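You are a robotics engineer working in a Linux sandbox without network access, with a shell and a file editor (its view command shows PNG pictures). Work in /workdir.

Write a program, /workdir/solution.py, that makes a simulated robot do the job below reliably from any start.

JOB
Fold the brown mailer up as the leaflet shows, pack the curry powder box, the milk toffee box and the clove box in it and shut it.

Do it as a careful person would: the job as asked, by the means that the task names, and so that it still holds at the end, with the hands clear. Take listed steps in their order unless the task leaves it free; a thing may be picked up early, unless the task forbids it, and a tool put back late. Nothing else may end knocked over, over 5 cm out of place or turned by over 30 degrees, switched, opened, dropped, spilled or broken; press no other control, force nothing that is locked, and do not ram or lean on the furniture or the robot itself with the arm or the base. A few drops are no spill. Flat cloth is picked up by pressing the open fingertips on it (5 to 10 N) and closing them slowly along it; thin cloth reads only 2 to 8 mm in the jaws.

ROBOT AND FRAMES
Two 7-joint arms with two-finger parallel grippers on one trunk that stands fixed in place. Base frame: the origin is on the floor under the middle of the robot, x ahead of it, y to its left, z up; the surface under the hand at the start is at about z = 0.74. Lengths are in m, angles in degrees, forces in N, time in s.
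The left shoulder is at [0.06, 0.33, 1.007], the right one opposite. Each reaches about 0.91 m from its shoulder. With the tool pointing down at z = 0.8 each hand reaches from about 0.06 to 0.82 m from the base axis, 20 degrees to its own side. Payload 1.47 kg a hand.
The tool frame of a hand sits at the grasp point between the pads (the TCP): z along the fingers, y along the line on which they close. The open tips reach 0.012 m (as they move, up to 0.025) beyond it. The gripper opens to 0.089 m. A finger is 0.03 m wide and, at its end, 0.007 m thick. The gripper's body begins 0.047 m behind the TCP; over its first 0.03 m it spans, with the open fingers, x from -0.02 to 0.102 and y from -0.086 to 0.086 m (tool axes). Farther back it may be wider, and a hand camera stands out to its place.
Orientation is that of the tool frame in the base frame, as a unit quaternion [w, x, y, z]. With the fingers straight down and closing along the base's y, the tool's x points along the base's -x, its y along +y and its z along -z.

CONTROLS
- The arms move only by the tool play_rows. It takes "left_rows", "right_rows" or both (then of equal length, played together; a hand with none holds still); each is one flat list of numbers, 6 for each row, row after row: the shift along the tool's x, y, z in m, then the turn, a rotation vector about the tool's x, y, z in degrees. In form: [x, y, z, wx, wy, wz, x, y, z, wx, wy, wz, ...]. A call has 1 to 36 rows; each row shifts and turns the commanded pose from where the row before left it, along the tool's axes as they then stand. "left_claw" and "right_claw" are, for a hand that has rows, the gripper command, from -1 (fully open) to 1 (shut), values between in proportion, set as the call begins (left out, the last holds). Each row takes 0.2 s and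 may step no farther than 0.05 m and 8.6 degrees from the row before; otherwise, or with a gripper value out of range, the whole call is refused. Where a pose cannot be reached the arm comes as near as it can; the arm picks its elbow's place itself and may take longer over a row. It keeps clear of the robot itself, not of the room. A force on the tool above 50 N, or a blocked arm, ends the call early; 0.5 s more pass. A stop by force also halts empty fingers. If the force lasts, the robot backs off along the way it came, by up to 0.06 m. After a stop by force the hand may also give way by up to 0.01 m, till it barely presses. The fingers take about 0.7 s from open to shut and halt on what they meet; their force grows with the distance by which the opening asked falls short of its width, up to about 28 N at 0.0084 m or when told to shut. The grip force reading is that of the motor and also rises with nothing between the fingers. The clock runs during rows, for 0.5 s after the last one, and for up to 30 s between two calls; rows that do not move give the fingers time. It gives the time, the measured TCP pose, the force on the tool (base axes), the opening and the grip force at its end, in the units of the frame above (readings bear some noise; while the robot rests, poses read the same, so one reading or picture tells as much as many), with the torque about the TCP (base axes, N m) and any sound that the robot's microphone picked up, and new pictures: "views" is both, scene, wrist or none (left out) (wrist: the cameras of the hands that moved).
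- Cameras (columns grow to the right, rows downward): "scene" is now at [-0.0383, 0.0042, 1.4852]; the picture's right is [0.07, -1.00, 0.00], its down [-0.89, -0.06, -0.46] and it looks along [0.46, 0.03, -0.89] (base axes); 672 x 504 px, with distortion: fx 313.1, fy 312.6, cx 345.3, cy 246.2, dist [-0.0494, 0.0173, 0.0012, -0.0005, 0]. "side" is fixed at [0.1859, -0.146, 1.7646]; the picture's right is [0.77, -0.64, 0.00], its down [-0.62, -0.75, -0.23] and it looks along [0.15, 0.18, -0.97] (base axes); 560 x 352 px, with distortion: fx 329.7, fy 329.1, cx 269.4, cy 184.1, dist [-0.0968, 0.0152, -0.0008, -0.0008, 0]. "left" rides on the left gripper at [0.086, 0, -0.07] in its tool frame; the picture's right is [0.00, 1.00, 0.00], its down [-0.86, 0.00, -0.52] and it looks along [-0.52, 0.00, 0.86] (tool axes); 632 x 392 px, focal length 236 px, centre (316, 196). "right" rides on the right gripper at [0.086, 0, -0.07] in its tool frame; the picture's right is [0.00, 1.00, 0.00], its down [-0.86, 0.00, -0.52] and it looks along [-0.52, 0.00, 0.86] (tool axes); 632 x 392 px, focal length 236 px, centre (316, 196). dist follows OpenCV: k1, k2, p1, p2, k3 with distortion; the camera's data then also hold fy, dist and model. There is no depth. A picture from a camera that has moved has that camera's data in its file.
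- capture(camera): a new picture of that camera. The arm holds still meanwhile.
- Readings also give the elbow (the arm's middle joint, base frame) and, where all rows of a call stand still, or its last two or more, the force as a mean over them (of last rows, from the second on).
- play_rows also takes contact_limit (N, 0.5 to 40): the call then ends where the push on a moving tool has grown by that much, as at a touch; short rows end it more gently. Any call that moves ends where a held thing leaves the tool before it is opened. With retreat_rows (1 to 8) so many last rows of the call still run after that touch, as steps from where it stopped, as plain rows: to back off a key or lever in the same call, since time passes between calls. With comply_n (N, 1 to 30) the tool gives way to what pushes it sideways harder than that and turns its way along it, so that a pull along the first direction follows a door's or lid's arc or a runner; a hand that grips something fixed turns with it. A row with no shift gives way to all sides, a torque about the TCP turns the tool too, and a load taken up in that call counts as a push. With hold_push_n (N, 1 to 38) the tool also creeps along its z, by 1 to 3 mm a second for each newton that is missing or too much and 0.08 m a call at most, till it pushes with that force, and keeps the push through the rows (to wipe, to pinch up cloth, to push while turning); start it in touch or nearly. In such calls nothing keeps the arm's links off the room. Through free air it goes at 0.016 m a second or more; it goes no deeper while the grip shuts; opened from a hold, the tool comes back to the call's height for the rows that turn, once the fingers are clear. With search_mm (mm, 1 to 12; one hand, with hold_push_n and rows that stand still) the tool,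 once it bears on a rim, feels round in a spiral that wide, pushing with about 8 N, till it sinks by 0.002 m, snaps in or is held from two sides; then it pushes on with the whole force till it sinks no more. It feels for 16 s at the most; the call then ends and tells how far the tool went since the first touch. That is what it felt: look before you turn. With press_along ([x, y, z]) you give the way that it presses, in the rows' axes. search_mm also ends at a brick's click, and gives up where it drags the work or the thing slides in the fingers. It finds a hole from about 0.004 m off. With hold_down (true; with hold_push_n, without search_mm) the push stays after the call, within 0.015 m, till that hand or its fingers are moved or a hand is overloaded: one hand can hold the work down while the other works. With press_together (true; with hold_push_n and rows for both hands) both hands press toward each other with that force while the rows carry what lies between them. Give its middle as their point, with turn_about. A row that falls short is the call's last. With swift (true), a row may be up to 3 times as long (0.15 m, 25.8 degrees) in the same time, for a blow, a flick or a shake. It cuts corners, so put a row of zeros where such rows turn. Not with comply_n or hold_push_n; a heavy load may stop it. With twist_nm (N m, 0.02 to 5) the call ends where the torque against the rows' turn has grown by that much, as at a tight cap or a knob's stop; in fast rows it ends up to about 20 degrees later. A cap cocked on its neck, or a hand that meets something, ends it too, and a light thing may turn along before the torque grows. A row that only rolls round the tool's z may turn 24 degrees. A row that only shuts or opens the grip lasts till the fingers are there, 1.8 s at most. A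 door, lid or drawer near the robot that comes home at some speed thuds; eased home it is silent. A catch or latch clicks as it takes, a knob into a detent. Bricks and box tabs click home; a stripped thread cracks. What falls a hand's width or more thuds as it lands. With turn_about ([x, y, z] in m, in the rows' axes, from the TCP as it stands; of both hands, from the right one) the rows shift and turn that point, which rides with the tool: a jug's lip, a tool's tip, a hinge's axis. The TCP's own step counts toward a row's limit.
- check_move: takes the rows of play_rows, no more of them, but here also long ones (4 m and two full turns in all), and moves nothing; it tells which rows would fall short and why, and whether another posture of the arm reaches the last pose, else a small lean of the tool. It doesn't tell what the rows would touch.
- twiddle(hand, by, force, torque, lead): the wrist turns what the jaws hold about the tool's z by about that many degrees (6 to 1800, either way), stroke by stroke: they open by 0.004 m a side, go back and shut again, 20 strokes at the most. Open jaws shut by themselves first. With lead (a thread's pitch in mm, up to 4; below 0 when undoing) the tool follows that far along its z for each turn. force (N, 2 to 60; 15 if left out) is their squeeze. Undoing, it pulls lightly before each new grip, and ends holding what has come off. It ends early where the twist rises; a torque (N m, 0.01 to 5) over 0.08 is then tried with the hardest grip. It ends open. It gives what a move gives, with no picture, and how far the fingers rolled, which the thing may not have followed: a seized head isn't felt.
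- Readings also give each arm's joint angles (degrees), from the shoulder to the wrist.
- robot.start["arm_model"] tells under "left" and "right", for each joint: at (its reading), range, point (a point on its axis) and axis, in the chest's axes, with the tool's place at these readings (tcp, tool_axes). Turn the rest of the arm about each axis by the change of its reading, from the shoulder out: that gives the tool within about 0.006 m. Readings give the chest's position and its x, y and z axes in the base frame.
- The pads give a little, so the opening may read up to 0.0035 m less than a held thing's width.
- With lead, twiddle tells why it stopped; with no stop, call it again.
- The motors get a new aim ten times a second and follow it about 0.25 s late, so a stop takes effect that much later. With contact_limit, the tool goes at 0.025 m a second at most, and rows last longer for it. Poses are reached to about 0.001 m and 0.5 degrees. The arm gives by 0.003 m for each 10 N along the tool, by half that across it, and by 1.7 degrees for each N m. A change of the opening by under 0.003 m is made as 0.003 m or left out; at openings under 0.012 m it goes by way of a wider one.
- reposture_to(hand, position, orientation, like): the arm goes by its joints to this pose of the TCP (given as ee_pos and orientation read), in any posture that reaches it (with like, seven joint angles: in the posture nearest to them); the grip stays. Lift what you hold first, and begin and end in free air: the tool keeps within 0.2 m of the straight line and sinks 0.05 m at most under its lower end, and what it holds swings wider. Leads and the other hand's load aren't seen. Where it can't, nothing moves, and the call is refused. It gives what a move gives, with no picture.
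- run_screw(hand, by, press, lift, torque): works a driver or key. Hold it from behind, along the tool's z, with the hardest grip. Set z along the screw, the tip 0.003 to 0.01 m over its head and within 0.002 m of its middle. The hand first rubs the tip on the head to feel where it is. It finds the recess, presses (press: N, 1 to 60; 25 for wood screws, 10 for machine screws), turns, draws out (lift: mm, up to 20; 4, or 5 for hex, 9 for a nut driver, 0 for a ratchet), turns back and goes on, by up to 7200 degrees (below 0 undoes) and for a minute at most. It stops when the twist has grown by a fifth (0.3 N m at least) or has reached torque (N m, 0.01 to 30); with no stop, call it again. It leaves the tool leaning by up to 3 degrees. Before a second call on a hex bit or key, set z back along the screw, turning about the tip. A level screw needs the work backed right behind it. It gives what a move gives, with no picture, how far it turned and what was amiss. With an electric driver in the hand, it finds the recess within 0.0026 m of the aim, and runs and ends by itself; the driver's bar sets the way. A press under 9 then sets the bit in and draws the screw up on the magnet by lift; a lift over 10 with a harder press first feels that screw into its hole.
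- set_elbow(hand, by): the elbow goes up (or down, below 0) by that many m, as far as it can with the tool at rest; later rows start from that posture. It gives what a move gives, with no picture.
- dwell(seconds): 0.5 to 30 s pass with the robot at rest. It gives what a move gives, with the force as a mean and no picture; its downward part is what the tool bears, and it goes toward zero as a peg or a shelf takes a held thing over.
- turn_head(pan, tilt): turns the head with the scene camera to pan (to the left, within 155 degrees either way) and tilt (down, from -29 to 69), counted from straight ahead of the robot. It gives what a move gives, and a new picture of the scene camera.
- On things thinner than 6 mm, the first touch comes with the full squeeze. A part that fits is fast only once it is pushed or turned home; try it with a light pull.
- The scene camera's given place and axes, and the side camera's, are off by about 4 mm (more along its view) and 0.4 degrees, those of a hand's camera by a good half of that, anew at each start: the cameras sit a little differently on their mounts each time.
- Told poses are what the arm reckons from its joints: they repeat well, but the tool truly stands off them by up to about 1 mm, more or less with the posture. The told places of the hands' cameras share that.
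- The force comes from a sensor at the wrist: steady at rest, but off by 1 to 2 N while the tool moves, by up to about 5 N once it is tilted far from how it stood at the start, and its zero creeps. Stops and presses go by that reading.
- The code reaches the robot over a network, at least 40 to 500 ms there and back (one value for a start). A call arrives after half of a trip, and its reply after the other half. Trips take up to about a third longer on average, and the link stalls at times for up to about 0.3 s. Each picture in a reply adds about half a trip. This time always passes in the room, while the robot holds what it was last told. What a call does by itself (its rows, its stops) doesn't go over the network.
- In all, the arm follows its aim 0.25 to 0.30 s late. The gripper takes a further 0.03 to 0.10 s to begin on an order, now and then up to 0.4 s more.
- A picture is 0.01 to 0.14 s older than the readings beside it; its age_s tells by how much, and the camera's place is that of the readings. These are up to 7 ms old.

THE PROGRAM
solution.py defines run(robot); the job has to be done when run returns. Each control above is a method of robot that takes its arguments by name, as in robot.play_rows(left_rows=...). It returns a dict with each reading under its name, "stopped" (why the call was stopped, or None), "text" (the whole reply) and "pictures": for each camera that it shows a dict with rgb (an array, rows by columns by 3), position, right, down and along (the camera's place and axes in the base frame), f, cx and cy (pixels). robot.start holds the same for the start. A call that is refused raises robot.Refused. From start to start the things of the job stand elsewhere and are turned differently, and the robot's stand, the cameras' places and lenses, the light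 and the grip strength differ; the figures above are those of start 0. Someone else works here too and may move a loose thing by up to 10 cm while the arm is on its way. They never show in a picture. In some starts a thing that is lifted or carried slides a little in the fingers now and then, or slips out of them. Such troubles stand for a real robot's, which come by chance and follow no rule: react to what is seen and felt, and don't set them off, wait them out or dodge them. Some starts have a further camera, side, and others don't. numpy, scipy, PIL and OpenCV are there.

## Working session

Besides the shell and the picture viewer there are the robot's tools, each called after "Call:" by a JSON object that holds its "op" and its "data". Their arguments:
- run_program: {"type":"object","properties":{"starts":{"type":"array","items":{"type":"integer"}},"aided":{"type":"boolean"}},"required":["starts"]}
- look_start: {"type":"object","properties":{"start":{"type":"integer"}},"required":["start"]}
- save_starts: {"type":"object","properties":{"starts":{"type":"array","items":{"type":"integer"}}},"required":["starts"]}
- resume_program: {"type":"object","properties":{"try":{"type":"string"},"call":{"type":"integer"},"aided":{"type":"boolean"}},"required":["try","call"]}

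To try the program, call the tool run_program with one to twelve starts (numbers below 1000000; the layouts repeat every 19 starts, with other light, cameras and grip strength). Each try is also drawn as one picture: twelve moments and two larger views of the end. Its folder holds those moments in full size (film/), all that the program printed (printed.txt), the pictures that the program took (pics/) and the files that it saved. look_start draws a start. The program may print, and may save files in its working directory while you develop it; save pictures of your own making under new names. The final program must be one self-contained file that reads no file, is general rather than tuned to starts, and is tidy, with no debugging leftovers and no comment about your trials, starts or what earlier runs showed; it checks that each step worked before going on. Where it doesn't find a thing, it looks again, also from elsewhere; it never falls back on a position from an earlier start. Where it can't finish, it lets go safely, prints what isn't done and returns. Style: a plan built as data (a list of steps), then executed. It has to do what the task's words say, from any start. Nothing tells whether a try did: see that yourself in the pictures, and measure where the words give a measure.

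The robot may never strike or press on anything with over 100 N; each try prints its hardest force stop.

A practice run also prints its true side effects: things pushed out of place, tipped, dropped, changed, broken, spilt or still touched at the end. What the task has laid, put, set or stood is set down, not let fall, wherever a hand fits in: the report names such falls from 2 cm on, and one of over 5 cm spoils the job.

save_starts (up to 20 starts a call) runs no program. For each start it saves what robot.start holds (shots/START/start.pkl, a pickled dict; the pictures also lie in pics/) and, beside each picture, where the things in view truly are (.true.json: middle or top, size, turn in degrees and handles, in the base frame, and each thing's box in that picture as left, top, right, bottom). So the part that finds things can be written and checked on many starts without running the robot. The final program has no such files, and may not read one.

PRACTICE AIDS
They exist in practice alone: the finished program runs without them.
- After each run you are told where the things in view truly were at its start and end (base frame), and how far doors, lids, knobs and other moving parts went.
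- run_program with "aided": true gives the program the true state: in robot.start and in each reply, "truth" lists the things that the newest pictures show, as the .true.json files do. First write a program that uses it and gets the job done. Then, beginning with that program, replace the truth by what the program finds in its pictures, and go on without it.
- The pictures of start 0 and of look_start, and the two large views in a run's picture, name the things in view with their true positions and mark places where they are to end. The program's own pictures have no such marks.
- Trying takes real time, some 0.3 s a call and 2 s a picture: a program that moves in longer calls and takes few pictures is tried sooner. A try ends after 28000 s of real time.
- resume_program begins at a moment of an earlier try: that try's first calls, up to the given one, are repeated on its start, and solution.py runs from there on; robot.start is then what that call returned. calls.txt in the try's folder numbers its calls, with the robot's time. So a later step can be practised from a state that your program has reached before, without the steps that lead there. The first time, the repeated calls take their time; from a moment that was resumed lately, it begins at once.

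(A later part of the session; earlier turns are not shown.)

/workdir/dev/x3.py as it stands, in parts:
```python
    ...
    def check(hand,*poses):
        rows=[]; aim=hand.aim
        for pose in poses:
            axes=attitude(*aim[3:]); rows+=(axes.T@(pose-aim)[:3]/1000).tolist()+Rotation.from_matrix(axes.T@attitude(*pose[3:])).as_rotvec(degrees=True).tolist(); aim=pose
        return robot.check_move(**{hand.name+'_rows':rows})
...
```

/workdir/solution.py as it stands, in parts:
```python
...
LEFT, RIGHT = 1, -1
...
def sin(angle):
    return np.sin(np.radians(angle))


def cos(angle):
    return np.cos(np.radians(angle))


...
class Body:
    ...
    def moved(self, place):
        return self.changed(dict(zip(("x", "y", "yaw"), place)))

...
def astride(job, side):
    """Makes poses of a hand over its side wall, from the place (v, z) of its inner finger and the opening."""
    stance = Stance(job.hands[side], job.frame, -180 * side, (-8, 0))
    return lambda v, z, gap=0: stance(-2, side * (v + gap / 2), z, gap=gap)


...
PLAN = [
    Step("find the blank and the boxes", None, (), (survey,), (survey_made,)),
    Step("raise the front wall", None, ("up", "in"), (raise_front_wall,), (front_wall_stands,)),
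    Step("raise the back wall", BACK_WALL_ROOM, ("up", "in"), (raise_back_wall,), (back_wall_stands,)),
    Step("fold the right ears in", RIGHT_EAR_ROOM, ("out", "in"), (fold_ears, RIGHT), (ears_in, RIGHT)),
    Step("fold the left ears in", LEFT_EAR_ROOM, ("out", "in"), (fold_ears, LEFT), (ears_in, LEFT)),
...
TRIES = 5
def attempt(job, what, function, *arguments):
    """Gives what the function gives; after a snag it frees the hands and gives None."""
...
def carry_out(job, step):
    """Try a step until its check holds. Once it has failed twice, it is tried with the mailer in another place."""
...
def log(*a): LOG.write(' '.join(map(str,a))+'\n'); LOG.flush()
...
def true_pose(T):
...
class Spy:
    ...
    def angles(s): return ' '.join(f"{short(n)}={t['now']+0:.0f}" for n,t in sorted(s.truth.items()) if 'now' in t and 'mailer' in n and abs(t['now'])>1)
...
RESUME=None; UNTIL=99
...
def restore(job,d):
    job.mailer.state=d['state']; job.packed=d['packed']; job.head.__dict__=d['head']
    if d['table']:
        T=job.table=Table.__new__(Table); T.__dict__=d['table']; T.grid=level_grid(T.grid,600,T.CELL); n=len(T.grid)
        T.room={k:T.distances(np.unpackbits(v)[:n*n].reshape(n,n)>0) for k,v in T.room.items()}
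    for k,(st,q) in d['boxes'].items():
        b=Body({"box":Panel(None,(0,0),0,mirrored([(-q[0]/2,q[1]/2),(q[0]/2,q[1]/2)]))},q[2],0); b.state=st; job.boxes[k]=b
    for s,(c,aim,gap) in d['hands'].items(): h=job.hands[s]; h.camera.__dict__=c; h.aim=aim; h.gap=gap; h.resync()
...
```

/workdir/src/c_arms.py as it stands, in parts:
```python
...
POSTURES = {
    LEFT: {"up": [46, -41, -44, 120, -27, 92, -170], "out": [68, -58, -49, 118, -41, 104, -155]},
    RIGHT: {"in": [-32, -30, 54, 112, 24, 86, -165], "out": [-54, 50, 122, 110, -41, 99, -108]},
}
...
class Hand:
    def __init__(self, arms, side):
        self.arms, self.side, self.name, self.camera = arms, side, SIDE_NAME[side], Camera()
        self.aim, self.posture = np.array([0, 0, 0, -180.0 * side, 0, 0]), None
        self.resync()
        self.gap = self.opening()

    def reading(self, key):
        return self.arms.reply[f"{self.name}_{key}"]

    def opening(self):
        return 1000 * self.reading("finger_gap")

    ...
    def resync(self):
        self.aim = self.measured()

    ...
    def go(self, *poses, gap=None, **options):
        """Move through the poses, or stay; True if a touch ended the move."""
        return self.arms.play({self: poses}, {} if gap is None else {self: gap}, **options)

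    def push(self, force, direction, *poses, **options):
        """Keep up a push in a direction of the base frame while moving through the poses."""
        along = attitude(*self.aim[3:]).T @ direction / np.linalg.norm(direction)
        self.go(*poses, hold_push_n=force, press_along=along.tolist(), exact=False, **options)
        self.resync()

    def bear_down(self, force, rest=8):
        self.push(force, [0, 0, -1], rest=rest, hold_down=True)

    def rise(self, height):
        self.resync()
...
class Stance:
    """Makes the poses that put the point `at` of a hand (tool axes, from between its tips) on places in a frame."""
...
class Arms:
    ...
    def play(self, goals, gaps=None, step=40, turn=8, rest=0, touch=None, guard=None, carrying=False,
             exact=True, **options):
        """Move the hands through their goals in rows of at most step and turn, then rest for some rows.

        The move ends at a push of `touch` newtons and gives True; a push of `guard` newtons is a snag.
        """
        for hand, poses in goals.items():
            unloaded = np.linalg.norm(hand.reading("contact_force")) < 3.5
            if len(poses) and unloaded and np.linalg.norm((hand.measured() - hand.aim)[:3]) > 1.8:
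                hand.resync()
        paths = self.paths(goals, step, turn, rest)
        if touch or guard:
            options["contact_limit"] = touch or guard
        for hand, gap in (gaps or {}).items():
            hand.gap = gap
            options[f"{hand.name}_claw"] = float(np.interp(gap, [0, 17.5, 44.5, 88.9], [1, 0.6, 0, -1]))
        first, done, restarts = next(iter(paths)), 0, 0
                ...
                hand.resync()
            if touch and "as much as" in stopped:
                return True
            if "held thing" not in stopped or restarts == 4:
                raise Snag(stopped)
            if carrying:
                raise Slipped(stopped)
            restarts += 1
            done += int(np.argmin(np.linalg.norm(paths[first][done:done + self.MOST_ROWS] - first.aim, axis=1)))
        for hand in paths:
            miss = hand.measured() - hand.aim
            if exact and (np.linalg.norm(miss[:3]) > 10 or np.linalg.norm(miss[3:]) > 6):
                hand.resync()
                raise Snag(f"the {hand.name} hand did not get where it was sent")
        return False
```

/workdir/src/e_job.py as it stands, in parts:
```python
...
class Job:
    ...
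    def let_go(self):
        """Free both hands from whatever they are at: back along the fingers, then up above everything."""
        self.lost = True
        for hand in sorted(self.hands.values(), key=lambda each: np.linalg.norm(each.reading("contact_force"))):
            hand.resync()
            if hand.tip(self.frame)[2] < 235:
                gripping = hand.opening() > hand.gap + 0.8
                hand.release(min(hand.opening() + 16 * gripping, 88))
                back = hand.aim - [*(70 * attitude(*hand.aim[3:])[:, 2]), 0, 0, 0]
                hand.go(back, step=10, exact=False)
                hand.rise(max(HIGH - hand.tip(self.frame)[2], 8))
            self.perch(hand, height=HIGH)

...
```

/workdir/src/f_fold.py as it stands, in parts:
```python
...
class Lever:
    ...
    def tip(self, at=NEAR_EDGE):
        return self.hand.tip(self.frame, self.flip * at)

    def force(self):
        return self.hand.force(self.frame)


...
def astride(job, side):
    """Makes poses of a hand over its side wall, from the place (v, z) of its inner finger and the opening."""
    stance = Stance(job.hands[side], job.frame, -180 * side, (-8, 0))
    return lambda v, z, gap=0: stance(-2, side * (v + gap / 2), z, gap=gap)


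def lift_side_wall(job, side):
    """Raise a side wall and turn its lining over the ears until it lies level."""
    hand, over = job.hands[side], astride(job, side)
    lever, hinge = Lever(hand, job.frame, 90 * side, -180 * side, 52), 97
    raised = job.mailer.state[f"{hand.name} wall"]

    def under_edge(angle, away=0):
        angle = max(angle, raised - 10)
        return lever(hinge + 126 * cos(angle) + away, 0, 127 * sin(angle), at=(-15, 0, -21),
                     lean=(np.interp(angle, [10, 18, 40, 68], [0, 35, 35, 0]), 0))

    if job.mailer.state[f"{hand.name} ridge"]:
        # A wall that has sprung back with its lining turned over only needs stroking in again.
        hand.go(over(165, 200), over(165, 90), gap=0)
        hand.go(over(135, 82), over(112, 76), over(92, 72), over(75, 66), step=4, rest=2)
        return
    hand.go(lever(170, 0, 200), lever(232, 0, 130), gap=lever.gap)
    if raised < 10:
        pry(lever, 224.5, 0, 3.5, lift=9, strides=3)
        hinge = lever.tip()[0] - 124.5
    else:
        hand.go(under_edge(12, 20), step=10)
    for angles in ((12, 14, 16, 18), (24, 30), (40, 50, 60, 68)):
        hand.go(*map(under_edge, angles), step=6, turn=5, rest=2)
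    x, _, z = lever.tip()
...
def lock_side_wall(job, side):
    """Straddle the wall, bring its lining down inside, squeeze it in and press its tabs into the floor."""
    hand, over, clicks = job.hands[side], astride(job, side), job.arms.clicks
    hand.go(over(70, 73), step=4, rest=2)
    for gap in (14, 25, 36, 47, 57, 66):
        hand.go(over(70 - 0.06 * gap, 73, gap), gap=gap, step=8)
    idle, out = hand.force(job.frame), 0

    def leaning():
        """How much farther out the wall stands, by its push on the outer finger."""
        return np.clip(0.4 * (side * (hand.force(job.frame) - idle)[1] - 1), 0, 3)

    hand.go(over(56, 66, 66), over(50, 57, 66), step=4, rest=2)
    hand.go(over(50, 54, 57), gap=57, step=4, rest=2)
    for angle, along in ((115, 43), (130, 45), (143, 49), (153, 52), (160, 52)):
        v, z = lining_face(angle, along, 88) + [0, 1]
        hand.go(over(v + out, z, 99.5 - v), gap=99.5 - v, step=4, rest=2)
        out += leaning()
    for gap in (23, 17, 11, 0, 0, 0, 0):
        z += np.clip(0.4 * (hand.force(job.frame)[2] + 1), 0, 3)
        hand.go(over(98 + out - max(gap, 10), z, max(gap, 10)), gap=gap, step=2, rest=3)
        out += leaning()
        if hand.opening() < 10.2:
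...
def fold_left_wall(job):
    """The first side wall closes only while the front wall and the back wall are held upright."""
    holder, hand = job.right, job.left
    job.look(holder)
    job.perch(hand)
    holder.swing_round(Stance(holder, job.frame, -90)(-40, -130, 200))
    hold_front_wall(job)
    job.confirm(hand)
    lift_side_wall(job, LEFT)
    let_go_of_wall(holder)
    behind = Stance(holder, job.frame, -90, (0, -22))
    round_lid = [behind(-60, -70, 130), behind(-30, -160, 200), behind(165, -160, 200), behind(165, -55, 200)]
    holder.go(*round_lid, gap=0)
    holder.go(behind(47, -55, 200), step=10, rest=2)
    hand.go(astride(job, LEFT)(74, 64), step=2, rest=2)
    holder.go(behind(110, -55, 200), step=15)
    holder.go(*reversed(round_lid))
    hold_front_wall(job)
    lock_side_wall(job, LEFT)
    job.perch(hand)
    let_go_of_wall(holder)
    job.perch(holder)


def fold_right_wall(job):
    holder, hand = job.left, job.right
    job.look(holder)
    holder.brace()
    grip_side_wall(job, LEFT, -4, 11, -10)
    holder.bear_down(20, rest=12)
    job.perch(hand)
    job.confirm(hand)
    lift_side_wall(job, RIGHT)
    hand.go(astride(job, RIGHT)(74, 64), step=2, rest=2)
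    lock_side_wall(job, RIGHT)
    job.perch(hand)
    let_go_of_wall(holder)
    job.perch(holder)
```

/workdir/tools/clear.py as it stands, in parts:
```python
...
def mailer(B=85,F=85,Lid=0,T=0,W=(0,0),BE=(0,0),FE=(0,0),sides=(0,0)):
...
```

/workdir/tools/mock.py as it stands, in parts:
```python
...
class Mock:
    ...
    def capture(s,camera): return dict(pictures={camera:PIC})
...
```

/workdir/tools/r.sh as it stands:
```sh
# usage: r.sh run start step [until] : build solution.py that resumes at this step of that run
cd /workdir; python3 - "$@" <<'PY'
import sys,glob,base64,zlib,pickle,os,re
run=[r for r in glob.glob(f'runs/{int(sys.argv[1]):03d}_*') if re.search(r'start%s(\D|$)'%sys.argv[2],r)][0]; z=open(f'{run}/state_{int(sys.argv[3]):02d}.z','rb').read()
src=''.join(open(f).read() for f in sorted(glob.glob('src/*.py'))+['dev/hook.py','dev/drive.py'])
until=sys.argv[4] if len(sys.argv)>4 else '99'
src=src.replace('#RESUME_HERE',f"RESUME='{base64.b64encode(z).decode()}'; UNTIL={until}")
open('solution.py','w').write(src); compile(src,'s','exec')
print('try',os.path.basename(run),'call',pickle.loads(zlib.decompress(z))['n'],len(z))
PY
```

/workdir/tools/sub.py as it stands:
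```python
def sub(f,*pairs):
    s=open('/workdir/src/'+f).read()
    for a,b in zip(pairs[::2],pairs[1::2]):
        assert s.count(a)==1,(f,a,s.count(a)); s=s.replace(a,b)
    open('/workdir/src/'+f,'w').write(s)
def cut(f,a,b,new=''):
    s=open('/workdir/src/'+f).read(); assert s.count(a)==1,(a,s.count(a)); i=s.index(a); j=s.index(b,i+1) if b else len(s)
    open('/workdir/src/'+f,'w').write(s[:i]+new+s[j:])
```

```bash
cd /workdir && cp -r src keep/src_085 && python3 - <<'PY'
exec(open('tools/sub.py').read())
sub('c_arms.py',
'''            done += int(np.argmin(np.linalg.norm(paths[first][done:done + self.MOST_ROWS] - first.aim, axis=1)))
''','''            done += int(np.argmin(np.linalg.norm(paths[first][done:done + self.MOST_ROWS] - first.aim, axis=1)))
            paths, done = self.paths({hand: path[done:] for hand, path in paths.items()}, step, turn, 0), 0
''',
'''        self.aim, self.posture = np.array([0, 0, 0, -180.0 * side, 0, 0]), None
''','''        self.aim, self.posture, self.holding = np.array([0, 0, 0, -180.0 * side, 0, 0]), None, False
''',
'''        self.push(force, [0, 0, -1], rest=rest, hold_down=True)
''','''        self.push(force, [0, 0, -1], rest=rest, hold_down=True)
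        self.holding = True
''',
'''        for hand, poses in goals.items():
            unloaded =''','''        for hand, poses in goals.items():
            hand.holding = False
            unloaded =''')
sub('e_job.py',
'''        """Free both hands from whatever they are at: back along the fingers, then up above everything."""''',
'''        """Free the hands, last the one that holds the work down: back along the fingers, then up above everything."""''',
'''key=lambda each: np.linalg.norm(each.reading("contact_force"))):''','''key=lambda each: each.holding):''')
sub('f_fold.py',
'''    """Makes poses of a hand over its side wall, from the place (v, z) of its inner finger and the opening."""
    stance = Stance(job.hands[side], job.frame, -180 * side, (-8, 0))
    return lambda v, z, gap=0: stance(-2, side * (v + gap / 2), z, gap=gap)
''','''    """Makes poses of a hand over its side wall from the place (v, z) of its inner finger; roll lowers the outer one."""
    stance = Stance(job.hands[side], job.frame, -180 * side)
    return lambda v, z, gap=0, roll=0: stance(-2, side * (v + cos(roll) * gap / 2), z - sin(roll) * gap / 2,
                                              lean=(-8, side * roll), gap=gap)
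''',
'''    for gap in (14, 25, 36, 47, 57, 66):
        hand.go(over(70 - 0.06 * gap, 73, gap), gap=gap, step=8)
''','''    for gap in (14, 25, 36, 47, 57):
        hand.go(over(70 + 0.08 * gap, 73, gap), gap=gap, step=8)
''',
'''    hand.go(over(56, 66, 66), over(50, 57, 66), step=4, rest=2)
    hand.go(over(50, 54, 57), gap=57, step=4, rest=2)
''','''    hand.go(over(76, 66, 57, 18), over(51, 61, 57, 18), over(50, 54, 57), step=4, turn=4, rest=2)
''')
PY
cat > dev/e22.py <<'EOF'

def run(robot):
    global SPY
    SPY=robot=Spy(robot); job=Job(robot); robot.job=job; robot.rows=[]
    d=pickle.loads(zlib.decompress(base64.b64decode(RESUME))); restore(job,d); robot.n=1000; i=robot.step=d['step']; step=PLAN[i]
    side=step.check[1]
    for hand, elbow in zip((job.left, job.right), step.elbows): hand.posture = POSTURES[hand.side][elbow]
    job.left.aim[3]=-180; job.right.aim[3]=-90 if side==LEFT else 180; job.left.resync(); job.right.resync()
    job.hands[-side].holding=True; job.hands[-side].gap=0; job.hands[side].gap=job.hands[side].opening()
    robot.capture(camera='scene'); job.mailer=job.mailer.moved(true_pose(robot.truth)); log(job.mailer.place,robot.angles(),job.left.tip(job.frame),job.right.tip(job.frame),job.left.aim,job.right.aim)
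    job.let_go(); log('check',attempt(job,'check',*step.check))
    global TRIES; TRIES=2
    log('== RESULT',carry_out(job,step),robot.angles())
EOF
sh tools/r.sh 085 203 5 && cat dev/e22.py >> solution.py && python3 -m py_compile solution.py; sed -n 283,302p runs/085_start203/log.txt | cut -c1-160
```

```text
try 085_start203 call 234 2915
== INJECT 1 B
281 lock_side_wall l[-2.6 69.8 73.2] F[-0.5 0.4 0.7] (23)  
282 lock_side_wall l[-1.8 76.1 73.3] F[-0. 0.3 0.8] g14.1 (23)  
283 lock_side_wall l[-1.4 81.3 72.9] F[-1.1 0.1 1.1] g25.0 (22)  
284 lock_side_wall l[-1.2 85.8 72.9] F[0.1 0.1 0.9] g35.5 (22)  
285 lock_side_wall l[-1.3 90.1 73.2] F[-0.2 -0. 1.2] g46.7 (22)  
286 lock_side_wall l[-1.5 94.5 72.9] F[0.2 0.1 1.3] g57.0 (21)  
287 lock_side_wall l[-1.4 98.9 72.8] F[0.5 -0.3 1.2] g65.9 (22)  
288 lock_side_wall l[-0.6 83.2 57.2] F[0.2 0.2 1.2] (21)  
289 lock_side_wall l[-1. 78.8 54.2] F[-0.1 0.1 1. ] g57.0 (21)  
290 lock_side_wall l[-0.9 74.6 46.7] F[-0.2 0.4 1.6] g49.9 (21)  
291 lock_side_wall l[-0.4 76.3 37.1] F[0.9 0.7 0.4] g45.1 (21) HELD 
292 lock_side_wall l[-0.7 76.3 37. ] F[1.9 1.4 1.7] g45.1 (21)  
293 lock_side_wall l[-2.2 78.9 27.3] F[-0.1 0.3 -0.9] g40.6 (20) HELD 
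294 lock_side_wall l[-0.5 78.4 27.1] F[-0.1 1.2 2.5] g40.6 (23)  
295 lock_side_wall l[-2. 82.2 18.6] F[0.9 0.3 2.2] g33.9 (22) HELD 
296 lock_side_wall l[-1.9 82. 17.8] F[-1.1 0.6 1.5] g34.6 (23)  
297 lock_side_wall l[-1.8 84.7 15.8] F[-0. 1. 2.5] g28.8 (23) HELD 
298 lock_side_wall l[-1.9 84.7 15.6] F[0.3 0.9 2.3] g28.8 (22)  
!! fold and lock the left wall: injected B @ 298 fold_left_wall:1299 lock_side_wall:1863 lock_side_wall:1269 go:1860
```

Call:
{"op": "resume_program", "data": {"try": "085_start203", "call": 298, "aided": true}}

```text
start 203: the program ran to its end; ended at 1057 s after 140 calls; force stops 0; side effects: none; picture: runs/086_start203/film.png
truly, at the start (base frame, m): brown mailer middle [0.424, 0.164, 0.741], turned -80.0 degrees; curry powder box middle [0.578, -0.008, 0.75], turned 5.0 degrees; brown mailer inside top [0.428, 0.165, 0.743], turned -80.0 degrees; milk toffee box middle [0.361, -0.134, 0.749], turned 53.0 degrees; clove box middle [0.615, -0.179, 0.749], turned 134.0 degrees; brown mailer back wall middle [0.51, 0.179, 0.741], turned to -0.0 degrees (shut 90.0, open 0.0); brown mailer left outer wall middle [0.402, 0.288, 0.741], turned to -0.0 degrees (shut 90.0, open 0.0); brown mailer left back ear middle [0.488, 0.295, 0.741], turned to 0.0 degrees (shut 90.0, open 0.0); brown mailer front wall middle [0.339, 0.148, 0.741], turned to 0.0 degrees (shut 90.0, open 0.0); brown mailer left wall top middle [0.396, 0.322, 0.741], turned to 0.0 degrees (shut 90.0, open 0.0); brown mailer left front ear middle [0.319, 0.264, 0.741], turned to -0.0 degrees (shut 90.0, open 0.0); brown mailer lid middle [0.594, 0.195, 0.741], turned to -0.0 degrees (shut 90.0, open 0.0); brown mailer right inner wall middle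 [0.459, -0.027, 0.741], turned to 0.0 degrees (shut 90.0, open 0.0); brown mailer left lid wing middle [0.575, 0.3, 0.741], turned to 0.0 degrees (shut 90.0, open 0.0); brown mailer left inner wall middle [0.39, 0.354, 0.741], turned to 0.0 degrees (shut 90.0, open 0.0); brown mailer right back ear middle [0.53, 0.064, 0.741], turned to 0.0 degrees (shut 90.0, open 0.0)
truly, at the end (base frame, m): brown mailer middle [0.397, 0.164, 0.741], turned -94.0 degrees; curry powder box middle [0.578, -0.008, 0.75], turned 5.0 degrees; brown mailer inside top [0.401, 0.164, 0.743], turned -94.0 degrees; milk toffee box middle [0.361, -0.134, 0.749], turned 53.0 degrees; clove box middle [0.615, -0.179, 0.749], turned 134.0 degrees; brown mailer left lid wing middle [0.477, 0.266, 0.857], turned to 1.4 degrees (shut 90.0, open 0.0); brown mailer right lid wing middle [0.464, 0.053, 0.857], turned to 0.0 degrees (shut 90.0, open 0.0); brown mailer left inner wall middle [0.404, 0.268, 0.808], turned to 33.3 degrees (shut 90.0, open 0.0); brown mailer left wall top middle [0.406, 0.297, 0.792], turned to 70.1 degrees (shut 90.0, open 0.0); brown mailer tuck flap middle [0.483, 0.159, 0.937], turned to 0.9 degrees (shut 90.0, open 0.0); brown mailer left front ear middle [0.369, 0.262, 0.773], turned to 82.1 degrees (shut 90.0, open 0.0); brown mailer right front ear middle [0.356, 0.07, 0.773], turned to 80.3 degrees (shut 90.0, open 0.0); brown mailer left outer wall middle [0.404, 0.279, 0.765], turned to 50.9 degrees (shut 90.0, open 0.0); brown mailer left back ear middle [0.439, 0.258, 0.774], turned to 80.1 degrees (shut 90.0, open 0.0); brown mailer lid middle [0.471, 0.16, 0.856], turned to -1.0 degrees (shut 90.0, open 0.0); brown mailer right back ear middle [0.427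, 0.064, 0.774], turned to 76.5 degrees (shut 90.0, open 0.0)
truly, parts that move: brown mailer back wall turns from 90 (shut) to 0 (open) degrees: -0 at the start, -0 to 145.6 on the way, 81.9 at the end; brown mailer left outer wall turns from 90 (shut) to 0 (open) degrees: -0 at the start, -0 to 90.4 on the way, 50.9 at the end; brown mailer left back ear turns from 90 (shut) to 0 (open) degrees: 0 at the start, -20.8 to 134.8 on the way, 80.1 at the end; brown mailer front wall turns from 90 (shut) to 0 (open) degrees: 0 at the start, 0 to 143 on the way, 84.4 at the end; brown mailer left wall top turns from 90 (shut) to 0 (open) degrees: 0 at the start, 0 to 125.8 on the way, 70.1 at the end; brown mailer left front ear turns from 90 (shut) to 0 (open) degrees: -0 at the start, -18.3 to 138.4 on the way, 82.1 at the end; brown mailer lid turns from 90 (shut) to 0 (open) degrees: -0 at the start, -2.5 to 14.4 on the way, -1 at the end; brown mailer right inner wall turns from 90 (shut) to 0 (open) degrees: 0 at the start, 0 to 1.5 on the way, 0.4 at the end
```

```bash
cd /workdir && cut -c1-170 runs/086_start203/log.txt | grep -v "perch\|>>" | head -90
```

```text
[383.6 162.6  -3.9] B=86 F=90 lBE=90 lFE=90 lI=59 lO=90 lTop=99 rBE=77 rFE=80 [-4.5 82.6 15.8] [-56.2 -40.2   6.4] [ 381.3  245.6  780.5 -183.6   -7.8    0.6] [324.7 123.
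1002 let_go l[-4.5 82.6 15.7] F[0.6 0.9 2.2] g28.8 (22)  
1003 let_go l[-14.1 83. 85.1] F[0.2 -0.1 0.1] (22)  
1004 let_go l[-14.5 81.9 269.5] F[-0.1 -0.2 0. ] (22)  
1007 let_go r[-55.8 -40. 6. ] F[1.7 1. 9.9]  
1008 let_go r[-56. -40.1 5.5] F[0.4 0.3 0.2] g18.9  
1009 let_go r[-58. -50.1 69.6] F[0.5 0.2 0.5]  
1010 let_go r[-58.9 -49.6 269.5] F[0.4 0.5 0.1]  
   GAUGE {'left wall': 50, 'left ridge': 50, 'left lining': 55} lBE=81 lFE=82 lI=32 lO=51 lTop=58 rBE=77 rFE=80
check False
   PLACE [383.5 160.8  -3.6] -> None crowding [0.] [0.] depth [137.7]
1026 swing_round r[-32. -138.6 201.1] F[0.5 0.8 0.3]  
   ELBOW 1027 right 0.09 [ -59. -116. 1176.] [ -12. -205. 1267.] [-39. -29.  80. 119.  31.  70.  12.]
1028 swing_round r[-36.5 -134.5 199.9] F[0.2 0.8 0. ]  
   ELBOW 1029 right 0.04 [ -43. -161. 1229.] [ -17. -200. 1263.] [-39. -31.  80. 119.  32.  71.  66.]
1030 swing_round r[-40.2 -131. 200.6] F[0.9 0.4 -0.2]  
   ELBOW 1031 right 0.04 [ -46. -160. 1227.] [ -19. -200. 1263.] [-39. -31.  80. 119.  33.  71. 121.]
1032 hold_front_wall r[-60.8 -40.5 81.6] F[0.6 0.1 0.2] g33.9  
1033 hold_front_wall r[-57.3 -40.6 9.7] F[0.5 -0.1 0.1]  
1034 grasp r[-57.7 -40.5 7.7] F[0.3 0.2 1.4] g2.9  
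1035 hold_front_wall r[-56.2 -39.3 7.6] F[-4.5 -4.8 20.7]  
1037 lift_side_wall l[-2.1 165.3 90.1] F[0. -0.1 -0.4] g0.0 (22)  
1038 lift_side_wall l[-1.1 75.1 67. ] F[-0.4 0.4 4. ] (22)  
1039 let_go_of_wall r[-58.1 -41.1 7.5] F[1.9 0.9 6.4]  
1040 let_go_of_wall r[-58.2 -41.2 7.4] F[0.8 0.5 0.3] g30.1  
1041 let_go_of_wall r[-59.7 -42.3 102.5] F[0.7 0.3 -0.2]  
1042 fold_left_wall r[165.6 -54.9 202.3] F[0.5 0.4 0.4] g0.0  
1043 fold_left_wall r[46.7 -53.7 198.4] F[0.6 0.3 0. ]  
1044 fold_left_wall l[-0.9 75.2 65.3] F[-1.2 0. 4.3]  
1045 fold_left_wall r[109.1 -55.3 200.4] F[0.4 0.2 -0.2]  
1046 fold_left_wall r[-59.1 -71.1 129.2] F[0.4 0.2 -0.2]  
1047 hold_front_wall r[-61. -40.5 80.9] F[0.5 0.3 0.5] g33.9  
1048 hold_front_wall r[-55.8 -41.2 8.9] F[0.8 0. 0.3]  
1049 grasp r[-57. -40.3 7.2] F[-0.3 1.4 0.5] g3.2  
1050 hold_front_wall r[-55.6 -39.2 7.2] F[-5.8 -5.3 20.4]  
1051 lock_side_wall l[-0.9 71.1 72.5] F[-0.3 0.1 0.1] (21)  
1052 lock_side_wall l[-1.4 79.1 72.5] F[-0.1 0.1 0.4] g14.1 (22)  
1053 lock_side_wall l[-1.4 85.2 73. ] F[-0.1 0.2 0. ] g25.0 (21)  
1054 lock_side_wall l[-1.1 92. 73.1] F[-0. 0.2 -0.2] g35.8 (21)  
1055 lock_side_wall l[-1.6 98.1 72.4] F[-0.2 -0.1 0. ] g46.7 (21)  
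1056 lock_side_wall l[-1.7 103.7 73. ] F[-0.2 -0. -0.1] g57.0 (20)  
1057 lock_side_wall l[2.7 82.6 59.3] F[3.2 6.2 11.7] ERR[5 3 5 0 0 -1] J[88 -49 -78 155 -69 55 -119] (23)  
1058 lock_side_wall l[2.7 80.9 58.8] F[-1.3 13.9 29. ] g54.7 ERR[5 5 11 0 0 -2] J[90 -48 -78 154 -69 55 -118] (23)  
!! fold and lock the left wall: the left hand did not get where it was sent @ 1058 fold_left_wall:1302 lock_side_wall:1268 go:468 play:616
1059 let_go l[2.4 78. 61.4] F[2.5 5. 15.5] (23)  
1060 let_go l[1.7 78.3 67.9] F[-0.1 0.4 0.4] g71.0 (23)  
1061 let_go l[-11.7 75.6 128.7] F[0. -0.3 -0.5] ERR[-4 0 -8 1 0 2] J[81 -55 -61 154 -57 66 -124] (23)  
1062 let_go l[-12.1 75.3 268.7] F[0. -0.1 -0.3] (22)  
1065 let_go r[-52.9 -39.2 6.6] F[1.4 0.9 10.5]  
1066 let_go r[-52.7 -39.4 6.2] F[0.5 0.8 0.1] g18.9  
1067 let_go r[-57. -47.4 70.5] F[0.2 0.6 0.1]  
1068 let_go r[-56.9 -47. 269.4] F[0.4 0.3 -0.1]  
   GAUGE {'left wall': 60, 'left ridge': 50, 'left lining': 12} lBE=80 lFE=82 lI=4 lO=51 lTop=70 rBE=77 rFE=80
   PLACE [389.3 162.3  -3.6] -> None crowding [0.] [0.] depth [143.6]
1084 swing_round r[-31.8 -138.9 199.3] F[0.4 0.3 0.1]  
   ELBOW 1085 right 0.09 [ -53. -115. 1180.] [ -13. -194. 1261.] [-42. -31.  81. 118.  33.  71.  10.]
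1086 swing_round r[-36.4 -134.7 199.3] F[0.2 0.2 0.1]  
   ELBOW 1087 right 0.04 [ -40. -153. 1224.] [  -9. -201. 1266.] [-41. -29.  82. 118.  31.  70.  67.]
1088 swing_round r[-40. -131.2 200.2] F[0.3 0.6 0.5]  
   ELBOW 1089 right 0.04 [ -39. -160. 1230.] [ -12. -199. 1265.] [-41. -30.  82. 118.  32.  70. 122.]
1090 hold_front_wall r[-60.6 -41.1 80.6] F[0.6 0.4 0.3] g33.9  
1091 hold_front_wall r[-56.3 -40.4 9. ] F[-0. 0.4 0. ]  
1092 grasp r[-56.7 -40.4 7.6] F[0.1 0.4 1.5] g2.9  
1093 hold_front_wall r[-55.1 -39. 7.2] F[-4.5 -4.4 20.5]  
1095 lift_side_wall l[-1.7 164.7 91.4] F[0. -0.2 -0.3] g0.0 (22)  
1096 lift_side_wall l[-1.3 75. 68. ] F[-0.5 0.5 3.8] (21)  
1097 let_go_of_wall r[-58.4 -42.9 7.1] F[0.3 -0.6 9.5]  
1098 let_go_of_wall r[-58.5 -42.9 7. ] F[0.2 0.4 0.1] g30.1  
1099 let_go_of_wall r[-59.4 -44.2 102.5] F[0.5 0.7 -0.2]  
1100 fold_left_wall r[164.8 -55. 199.4] F[0.3 0.8 -0.2] g0.0  
1101 fold_left_wall r[47.2 -54.8 199.3] F[0.4 0.3 -0. ]  
1102 fold_left_wall l[-1.2 74.1 65.8] F[-1.3 0.6 4.3]  
1103 fold_left_wall r[110.2 -54.7 199.1] F[0.3 0.2 -0.1]  
1104 fold_left_wall r[-58.9 -69.9 129.9] F[0.6 0.4 0.2]  
1105 hold_front_wall r[-59. -39.3 81.4] F[0.6 0.5 0.1] g33.9  
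1106 hold_front_wall r[-55.3 -39.1 9.7] F[0.2 0.7 0.5]  
1107 grasp r[-56.1 -38.9 8.6] F[-1. 0.3 3.5] g3.2  
1108 hold_front_wall r[-55. -38.2 8.4] F[-6.5 -5.8 20.7]  
1109 lock_side_wall l[-2.8 70.6 72.4] F[-0.2 0.3 0.3] (22)  
1110 lock_side_wall l[-3. 77.7 72.6] F[0.3 0. 0.3] g14.1 (23)  
1111 lock_side_wall l[-3.3 84.1 72. ] F[0. -0.1 0.3] g25.0 (22)  
1112 lock_side_wall l[-2.6 90.6 72.3] F[0. -0.2 1.1] g35.8 (21)  
1113 lock_side_wall l[-2.7 97.6 72. ] F[-0.6 -0.3 1.1] g47.4 (22)  
1114 lock_side_wall l[-2.7 103.3 72.2] F[0.7 -0.1 1.1] g57.3 (21)  
1115 lock_side_wall l[-1.8 77. 56.7] F[-0.8 -1.9 8.9] (21)  
1116 lock_side_wall l[-1.8 76. 54.4] F[-5.6 8.8 21.8] g54.4 ERR[1 2 7 0 0 0] J[92 -58 -81 153 -74 62 -116] (20)  
1117 lock_side_wall l[-1.4 75.9 52.9] F[-11.1 3.3 43. ] g52.5 ERR[1 -3 16 0 0 2] J[91 -59 -81 154 -75 61 -118] (22)  
!! fold and lock the left wall: the left hand did not get where it was sent @ 1117 fold_left_wall:1302 lock_side_wall:1268 go:468 play:616
1118 let_go l[-1.4 77.8 53.5] F[-2.7 2.8 18.1] (22)  
1119 let_go l[-1.7 78.8 59.4] F[-0. 0.5 -0.2] g68.5 (23)  
```

```bash
cd /workdir && sed -n 350,360p runs/086_start203/calls.txt | cut -c1-150; cat > dev/e23.py <<'EOF'

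def run(robot):
    global SPY
    SPY=robot=Spy(robot); job=Job(robot); robot.job=job; robot.rows=[]
    d=pickle.loads(zlib.decompress(base64.b64decode(RESUME))); restore(job,d); robot.n=2000; side=LEFT
    job.left.aim[3]=-180; job.right.aim[3]=-90 if side==LEFT else 180; job.left.resync(); job.right.resync()
    robot.capture(camera='scene'); job.mailer=job.mailer.moved(true_pose(robot.truth)); log(job.mailer.place,robot.angles(),job.left.tip(job.frame),job.right.tip(job.frame),job.left.aim,job.right.aim)
    hand,over=job.hands[side],astride(job,side)
    def snap(): robot.capture(camera=hand.name); log(robot.angles())
    snap()
    for p in ((76,69,57,9),(76,66,57,18),(68,64,57,18),(60,63,57,18),(51,61,57,18),(50,57,57,9)):
        hand.go(over(*p),step=4,turn=4,rest=2,exact=False); snap()
EOF
sh tools/r.sh 085 203 5 && cat dev/e23.py >> solution.py; cat tools/mont.py | head -20
```

```text
350 867.6 s play_rows
351 869.2 s play_rows
352 870.8 s play_rows
353 872.4 s play_rows
354 874.0 s play_rows
355 878.6 s play_rows
356 880.3 s play_rows
357 882.3 s play_rows
358 885.2 s play_rows
359 887.5 s play_rows
360 890.0 s play_rows
try 085_start203 call 234 2915
import sys,cv2,numpy as np
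def mont(ims,cols,labels=None):
    h=max(i.shape[0] for i in ims); w=max(i.shape[1] for i in ims)
    rows=(len(ims)+cols-1)//cols
    M=np.zeros((rows*h,cols*w,3),np.uint8)
    for k,i in enumerate(ims):
        i=i.copy()
        if labels: cv2.putText(i,str(labels[k]),(4,16),0,0.55,(0,255,255),2)
        M[k//cols*h:k//cols*h+i.shape[0],k%cols*w:k%cols*w+i.shape[1]]=i
    return M
if __name__=='__main__':
    out=sys.argv[1]; cols=int(sys.argv[2]); sc=float(sys.argv[3])
    fs=sys.argv[4:]
    ims=[cv2.resize(cv2.imread(f),None,fx=sc,fy=sc,interpolation=cv2.INTER_AREA if sc<1 else cv2.INTER_CUBIC) for f in fs]
    cv2.imwrite(out,mont(ims,cols,[f.split('/')[-1][:-4] for f in fs]))
```

Call:
{"op": "resume_program", "data": {"try": "086_start203", "call": 354, "aided": true}}

```text
start 203: the program ran to its end; ended at 891 s after 14 calls; force stops 0; side effects: mailer front is still touched; mailer left side is still touched; mailer left inner is still touched; picture: runs/087_start203/film.png
truly, at the start (base frame, m): brown mailer middle [0.424, 0.164, 0.741], turned -80.0 degrees; curry powder box middle [0.578, -0.008, 0.75], turned 5.0 degrees; brown mailer inside top [0.428, 0.165, 0.743], turned -80.0 degrees; milk toffee box middle [0.361, -0.134, 0.749], turned 53.0 degrees; clove box middle [0.615, -0.179, 0.749], turned 134.0 degrees; brown mailer back wall middle [0.51, 0.179, 0.741], turned to -0.0 degrees (shut 90.0, open 0.0); brown mailer left outer wall middle [0.402, 0.288, 0.741], turned to -0.0 degrees (shut 90.0, open 0.0); brown mailer left back ear middle [0.488, 0.295, 0.741], turned to 0.0 degrees (shut 90.0, open 0.0); brown mailer front wall middle [0.339, 0.148, 0.741], turned to 0.0 degrees (shut 90.0, open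 0.0); brown mailer left wall top middle [0.396, 0.322, 0.741], turned to 0.0 degrees (shut 90.0, open 0.0); brown mailer left front ear middle [0.319, 0.264, 0.741], turned to -0.0 degrees (shut 90.0, open 0.0); brown mailer lid middle [0.594, 0.195, 0.741], turned to -0.0 degrees (shut 90.0, open 0.0); brown mailer right inner wall middle [0.459, -0.027, 0.741], turned to 0.0 degrees (shut 90.0, open 0.0); brown mailer left lid wing middle [0.575, 0.3, 0.741], turned to 0.0 degrees (shut 90.0, open 0.0); brown mailer left inner wall middle [0.39, 0.354, 0.741], turned to 0.0 degrees (shut 90.0, open 0.0); brown mailer right back ear middle [0.53, 0.064, 0.741], turned to 0.0 degrees (shut 90.0, open 0.0)
truly, at the end (base frame, m): brown mailer middle [0.388, 0.165, 0.742], turned -93.0 degrees; curry powder box middle [0.578, -0.008, 0.75], turned 5.0 degrees; brown mailer inside top [0.392, 0.165, 0.744], turned -93.0 degrees; milk toffee box middle [0.361, -0.134, 0.749], turned 53.0 degrees; clove box middle [0.615, -0.179, 0.749], turned 134.0 degrees; brown mailer left inner wall middle [0.392, 0.246, 0.816], turned to 54.2 degrees (shut 90.0, open 0.0); brown mailer left wall top middle [0.394, 0.276, 0.804], turned to 34.7 degrees (shut 90.0, open 0.0); brown mailer front wall middle [0.331, 0.169, 0.772], turned to 90.5 degrees (shut 90.0, open 0.0); brown mailer left outer wall middle [0.394, 0.269, 0.772], turned to 74.7 degrees (shut 90.0, open 0.0); brown mailer left front ear middle [0.362, 0.26, 0.771], turned to 88.6 degrees (shut 90.0, open 0.0); brown mailer left back ear middle [0.429, 0.257, 0.775], turned to 86.1 degrees (shut 90.0, open 0.0); brown mailer right front ear middle [0.35, 0.071, 0.771], turned to 80.4 degrees (shut 90.0, open 0.0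); brown mailer left lid wing middle [0.466, 0.268, 0.859], turned to 0.0 degrees (shut 90.0, open 0.0); brown mailer right outer wall middle [0.38, 0.039, 0.742], turned to 0.2 degrees (shut 90.0, open 0.0); brown mailer right back ear middle [0.418, 0.065, 0.775], turned to 76.6 degrees (shut 90.0, open 0.0); brown mailer back wall middle [0.448, 0.162, 0.773], turned to 81.3 degrees (shut 90.0, open 0.0)
truly, parts that move: brown mailer back wall turns from 90 (shut) to 0 (open) degrees: -0 at the start, -0 to 92.2 on the way, 81.3 at the end; brown mailer left outer wall turns from 90 (shut) to 0 (open) degrees: -0 at the start, -0 to 90.3 on the way, 74.7 at the end; brown mailer left back ear turns from 90 (shut) to 0 (open) degrees: 0 at the start, 0 to 86.1 on the way, 86.1 at the end; brown mailer front wall turns from 90 (shut) to 0 (open) degrees: 0 at the start, 0 to 90.5 on the way, 90.5 at the end; brown mailer left wall top turns from 90 (shut) to 0 (open) degrees: 0 at the start, 0 to 98.8 on the way, 34.7 at the end; brown mailer left front ear turns from 90 (shut) to 0 (open) degrees: -0 at the start, -0 to 89.8 on the way, 88.6 at the end; brown mailer lid turns from 90 (shut) to 0 (open) degrees: -0 at the start, -0 to 2.4 on the way, 0.8 at the end; brown mailer right inner wall turns from 90 (shut) to 0 (open) degrees: 0 at the start, 0 to 0.5 on the way, 0.5 at the end
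```

```bash
cd /workdir && cut -c1-170 runs/087_start203/log.txt | head -30; ls runs/087_start203/pics/*.png | tail -9; python3 tools/mont.py /tmp/m.png 3 0.7 $(ls runs/087_start203/pics/*left.png | tail -7 | head -6)
```

```text
[387.4 165.   -3.1] B=84 F=90 lFE=86 lI=32 lO=51 lTop=58 rBE=77 rFE=80 [ -2.9 101.9  73.4] [-56.6 -40.2   7.1] [ 386.9  267.   834.8 -183.6   -8.1    0.4] [328.4 125.1 77
B=84 F=90 lFE=86 lI=32 lO=51 lTop=58 rBE=77 rFE=80
2003 run l[-1.6 104.2 64.5] F[0.1 -0.1 0. ] (22)  
B=84 F=90 lFE=86 lI=32 lO=51 lTop=58 rBE=77 rFE=80
2005 run l[1. 107.2 60.7] F[1.4 5.4 7.1] (21)  
B=83 F=90 lFE=86 lI=29 lO=50 lTop=61 rBE=77 rFE=80
2007 run l[1.1 99.3 58.6] F[1.3 6.3 9.1] (21)  
B=82 F=90 lFE=87 lI=46 lO=58 lTop=43 rBE=77 rFE=80
2009 run l[1.3 92.3 59.3] F[0.1 5.6 10.2] ERR[4 4 4 1 0 -1] J[76 -62 -86 157 -67 48 -136] (21)  
B=82 F=90 lFE=88 lI=47 lO=64 lTop=40 rBE=77 rFE=80
2011 run l[1.5 83.2 57.3] F[1.4 5.3 10.1] (21)  
B=82 F=90 lFE=88 lI=50 lO=71 lTop=35 rBE=77 rFE=80
2013 run l[0.1 80.3 54.6] F[3.5 0.9 0.5] (21)  
B=81 F=90 lFE=89 lI=54 lO=75 lTop=35 rBE=77 rFE=80
runs/087_start203/pics/409_scene.png
runs/087_start203/pics/410_left.png
runs/087_start203/pics/412_left.png
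runs/087_start203/pics/414_left.png
runs/087_start203/pics/416_left.png
runs/087_start203/pics/418_left.png
runs/087_start203/pics/420_left.png
runs/087_start203/pics/422_left.png
```

View /tmp/m.png

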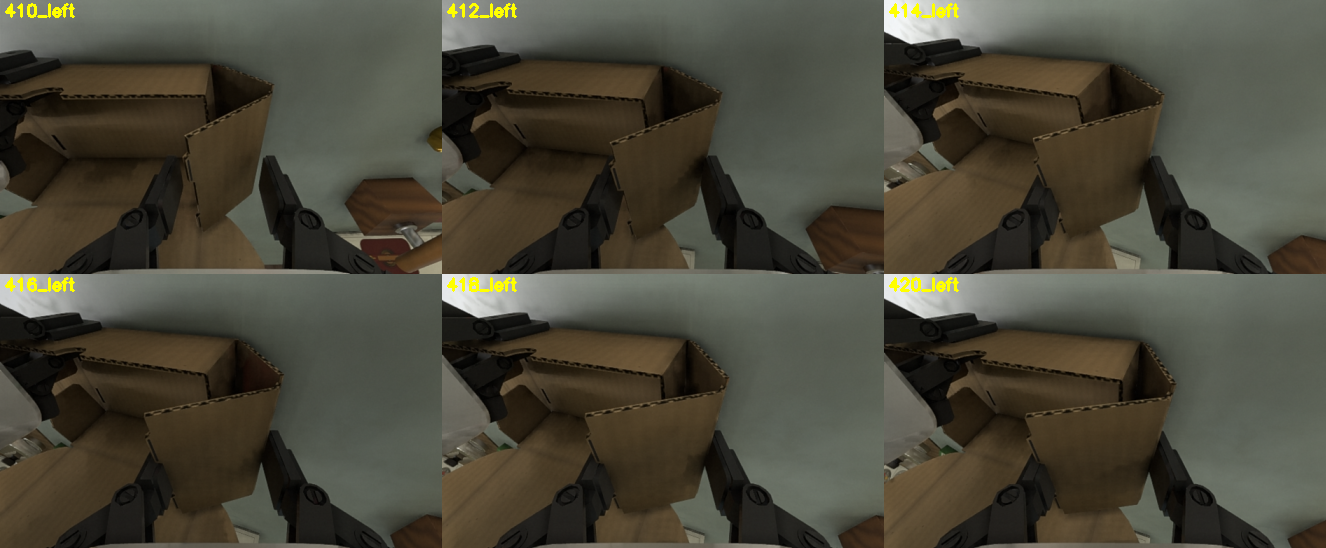

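```bash
cd /workdir && python3 - <<'PY'
exec(open('tools/sub.py').read())
sub('f_fold.py',
'''    for gap in (14, 25, 36, 47, 57):
        hand.go(over(70 + 0.08 * gap, 73, gap), gap=gap, step=8)
    idle, out = hand.force(job.frame), 0
''','''    idle, out = hand.force(job.frame), 0
''',
'''    hand.go(over(70, 73), step=4, rest=2)
''','''    if not hand.gap:
        hand.go(over(70, 73), step=4, rest=2)
        for gap in (14, 25, 36, 47, 57, 66):
            hand.go(over(70 - 0.06 * gap, 73, gap), gap=gap, step=8)
        hand.go(over(56, 66, 66), over(50, 57, 66), step=4, rest=2)
    hand.go(over(50, 54, 57), gap=57, step=4, turn=4, rest=2)
''',
'''    hand.go(over(76, 66, 57, 18), over(51, 61, 57, 18), over(50, 54, 57), step=4, turn=4, rest=2)
''','',
'''    """Raise a side wall and turn its lining over the ears until it lies level."""''',
'''    """Raise a side wall and turn its lining over the ears until it lies level. Gives the pose that seats it."""''',
'''        # A wall that has sprung back with its lining turned over only needs stroking in again.
        hand.go(over(165, 200), over(165, 90), gap=0)
        hand.go(over(135, 82), over(112, 76), over(92, 72), over(75, 66), step=4, rest=2)
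        return
''','''        # A wall that has sprung back with its lining turned over is caught between the fingers.
        hand.go(over(135, 200, 57), over(135, 74, 57, 40), gap=57)
        hand.go(over(68, 72, 57, 40), over(62, 66, 57, 28), step=4, turn=4, rest=2)
        return over(53, 63, 57, 20)
''',
'''            step=4, rest=2)


def lock_side_wall''','''            step=4, rest=2)
    return over(74, 64)


def lock_side_wall''',
'''    lift_side_wall(job, LEFT)
''','''    seated = lift_side_wall(job, LEFT)
''',
'''    hand.go(astride(job, LEFT)(74, 64), step=2, rest=2)
''','''    hand.go(seated, step=2, rest=2)
''',
'''    lift_side_wall(job, RIGHT)
    hand.go(astride(job, RIGHT)(74, 64), step=2, rest=2)
''','''    hand.go(lift_side_wall(job, RIGHT), step=2, rest=2)
''')
PY
sed -n '/^def lock_side_wall/,/^def fold_left_wall/p' src/f_fold.py | head -40; sh tools/r.sh 085 203 5 && cat dev/e22.py >> solution.py && python3 -m py_compile solution.py
```

```text
def lock_side_wall(job, side):
    """Straddle the wall, bring its lining down inside, squeeze it in and press its tabs into the floor."""
    hand, over, clicks = job.hands[side], astride(job, side), job.arms.clicks
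    if not hand.gap:
        hand.go(over(70, 73), step=4, rest=2)
        for gap in (14, 25, 36, 47, 57, 66):
            hand.go(over(70 - 0.06 * gap, 73, gap), gap=gap, step=8)
        hand.go(over(56, 66, 66), over(50, 57, 66), step=4, rest=2)
    hand.go(over(50, 54, 57), gap=57, step=4, turn=4, rest=2)
    idle, out = hand.force(job.frame), 0

    def leaning():
        """How much farther out the wall stands, by its push on the outer finger."""
        return np.clip(0.4 * (side * (hand.force(job.frame) - idle)[1] - 1), 0, 3)

    for angle, along in ((115, 43), (130, 45), (143, 49), (153, 52), (160, 52)):
        v, z = lining_face(angle, along, 88) + [0, 1]
        hand.go(over(v + out, z, 99.5 - v), gap=99.5 - v, step=4, rest=2)
        out += leaning()
    for gap in (23, 17, 11, 0, 0, 0, 0):
        z += np.clip(0.4 * (hand.force(job.frame)[2] + 1), 0, 3)
        hand.go(over(98 + out - max(gap, 10), z, max(gap, 10)), gap=gap, step=2, rest=3)
        out += leaning()
        if hand.opening() < 10.2:
            break
    hand.release(24)
    hand.go(over(80.3 + out, 85, 24), step=10, exact=False)
    hand.go(over(91.5 + out, 80), gap=0, rest=3)
    hand.go(over(91.5 + out, 58), step=3, touch=3)
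    hand.push(24 if job.arms.clicks < clicks + 2 else 12, [0, 0, -1], rest=12)
    hand.rise(70)


def fold_left_wall(job):
try 085_start203 call 234 2915
```

Call:
{"op": "resume_program", "data": {"try": "085_start203", "call": 298, "aided": true}}

```text
start 203: the program ran to its end; ended at 921 s after 79 calls; force stops 0; side effects: none; picture: runs/088_start203/film.png
truly, at the start (base frame, m): brown mailer middle [0.424, 0.164, 0.741], turned -80.0 degrees; curry powder box middle [0.578, -0.008, 0.75], turned 5.0 degrees; brown mailer inside top [0.428, 0.165, 0.743], turned -80.0 degrees; milk toffee box middle [0.361, -0.134, 0.749], turned 53.0 degrees; clove box middle [0.615, -0.179, 0.749], turned 134.0 degrees; brown mailer back wall middle [0.51, 0.179, 0.741], turned to -0.0 degrees (shut 90.0, open 0.0); brown mailer left outer wall middle [0.402, 0.288, 0.741], turned to -0.0 degrees (shut 90.0, open 0.0); brown mailer left back ear middle [0.488, 0.295, 0.741], turned to 0.0 degrees (shut 90.0, open 0.0); brown mailer front wall middle [0.339, 0.148, 0.741], turned to 0.0 degrees (shut 90.0, open 0.0); brown mailer left wall top middle [0.396, 0.322, 0.741], turned to 0.0 degrees (shut 90.0, open 0.0); brown mailer left front ear middle [0.319, 0.264, 0.741], turned to -0.0 degrees (shut 90.0, open 0.0); brown mailer lid middle [0.594, 0.195, 0.741], turned to -0.0 degrees (shut 90.0, open 0.0); brown mailer right inner wall middle [0.459, -0.027, 0.741], turned to 0.0 degrees (shut 90.0, open 0.0); brown mailer left lid wing middle [0.575, 0.3, 0.741], turned to 0.0 degrees (shut 90.0, open 0.0); brown mailer left inner wall middle [0.39, 0.354, 0.741], turned to 0.0 degrees (shut 90.0, open 0.0); brown mailer right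 back ear middle [0.53, 0.064, 0.741], turned to 0.0 degrees (shut 90.0, open 0.0)
truly, at the end (base frame, m): brown mailer middle [0.392, 0.164, 0.741], turned -94.0 degrees; curry powder box middle [0.578, -0.008, 0.75], turned 5.0 degrees; brown mailer inside top [0.396, 0.164, 0.743], turned -94.0 degrees; milk toffee box middle [0.361, -0.134, 0.749], turned 53.0 degrees; clove box middle [0.615, -0.179, 0.749], turned 134.0 degrees; brown mailer left lid wing middle [0.458, 0.267, 0.858], turned to 0.0 degrees (shut 90.0, open 0.0); brown mailer right lid wing middle [0.445, 0.054, 0.858], turned to 0.0 degrees (shut 90.0, open 0.0); brown mailer left wall top middle [0.398, 0.257, 0.803], turned to 84.6 degrees (shut 90.0, open 0.0); brown mailer tuck flap middle [0.453, 0.16, 0.939], turned to 0.9 degrees (shut 90.0, open 0.0); brown mailer left outer wall middle [0.398, 0.26, 0.772], turned to 89.6 degrees (shut 90.0, open 0.0); brown mailer right front ear middle [0.354, 0.07, 0.771], turned to 80.4 degrees (shut 90.0, open 0.0); brown mailer left inner wall middle [0.397, 0.253, 0.773], turned to 94.7 degrees (shut 90.0, open 0.0); brown mailer lid middle [0.452, 0.16, 0.857], turned to 0.8 degrees (shut 90.0, open 0.0); brown mailer right back ear middle [0.419, 0.064, 0.772], turned to 76.6 degrees (shut 90.0, open 0.0); brown mailer right wall top middle [0.381, 0.004, 0.742], turned to -0.5 degrees (shut 90.0, open 0.0); brown mailer right outer wall middle [0.384, 0.038, 0.742], turned to 0.1 degrees (shut 90.0, open 0.0)
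truly, parts that move: brown mailer back wall turns from 90 (shut) to 0 (open) degrees: -0 at the start, -0 to 92.3 on the way, 87.9 at the end; brown mailer left outer wall turns from 90 (shut) to 0 (open) degrees: -0 at the start, -0 to 90.3 on the way, 89.6 at the end; brown mailer left back ear turns from 90 (shut) to 0 (open) degrees: 0 at the start, 0 to 108.7 on the way, 89.5 at the end; brown mailer front wall turns from 90 (shut) to 0 (open) degrees: 0 at the start, 0 to 90.1 on the way, 89.7 at the end; brown mailer left wall top turns from 90 (shut) to 0 (open) degrees: 0 at the start, 0 to 98.8 on the way, 84.6 at the end; brown mailer left front ear turns from 90 (shut) to 0 (open) degrees: -0 at the start, -0 to 93.2 on the way, 89.5 at the end; brown mailer lid turns from 90 (shut) to 0 (open) degrees: -0 at the start, -0 to 2.6 on the way, 0.8 at the end; brown mailer right inner wall turns from 90 (shut) to 0 (open) degrees: 0 at the start, 0 to 0.5 on the way, 0.5 at the end
```

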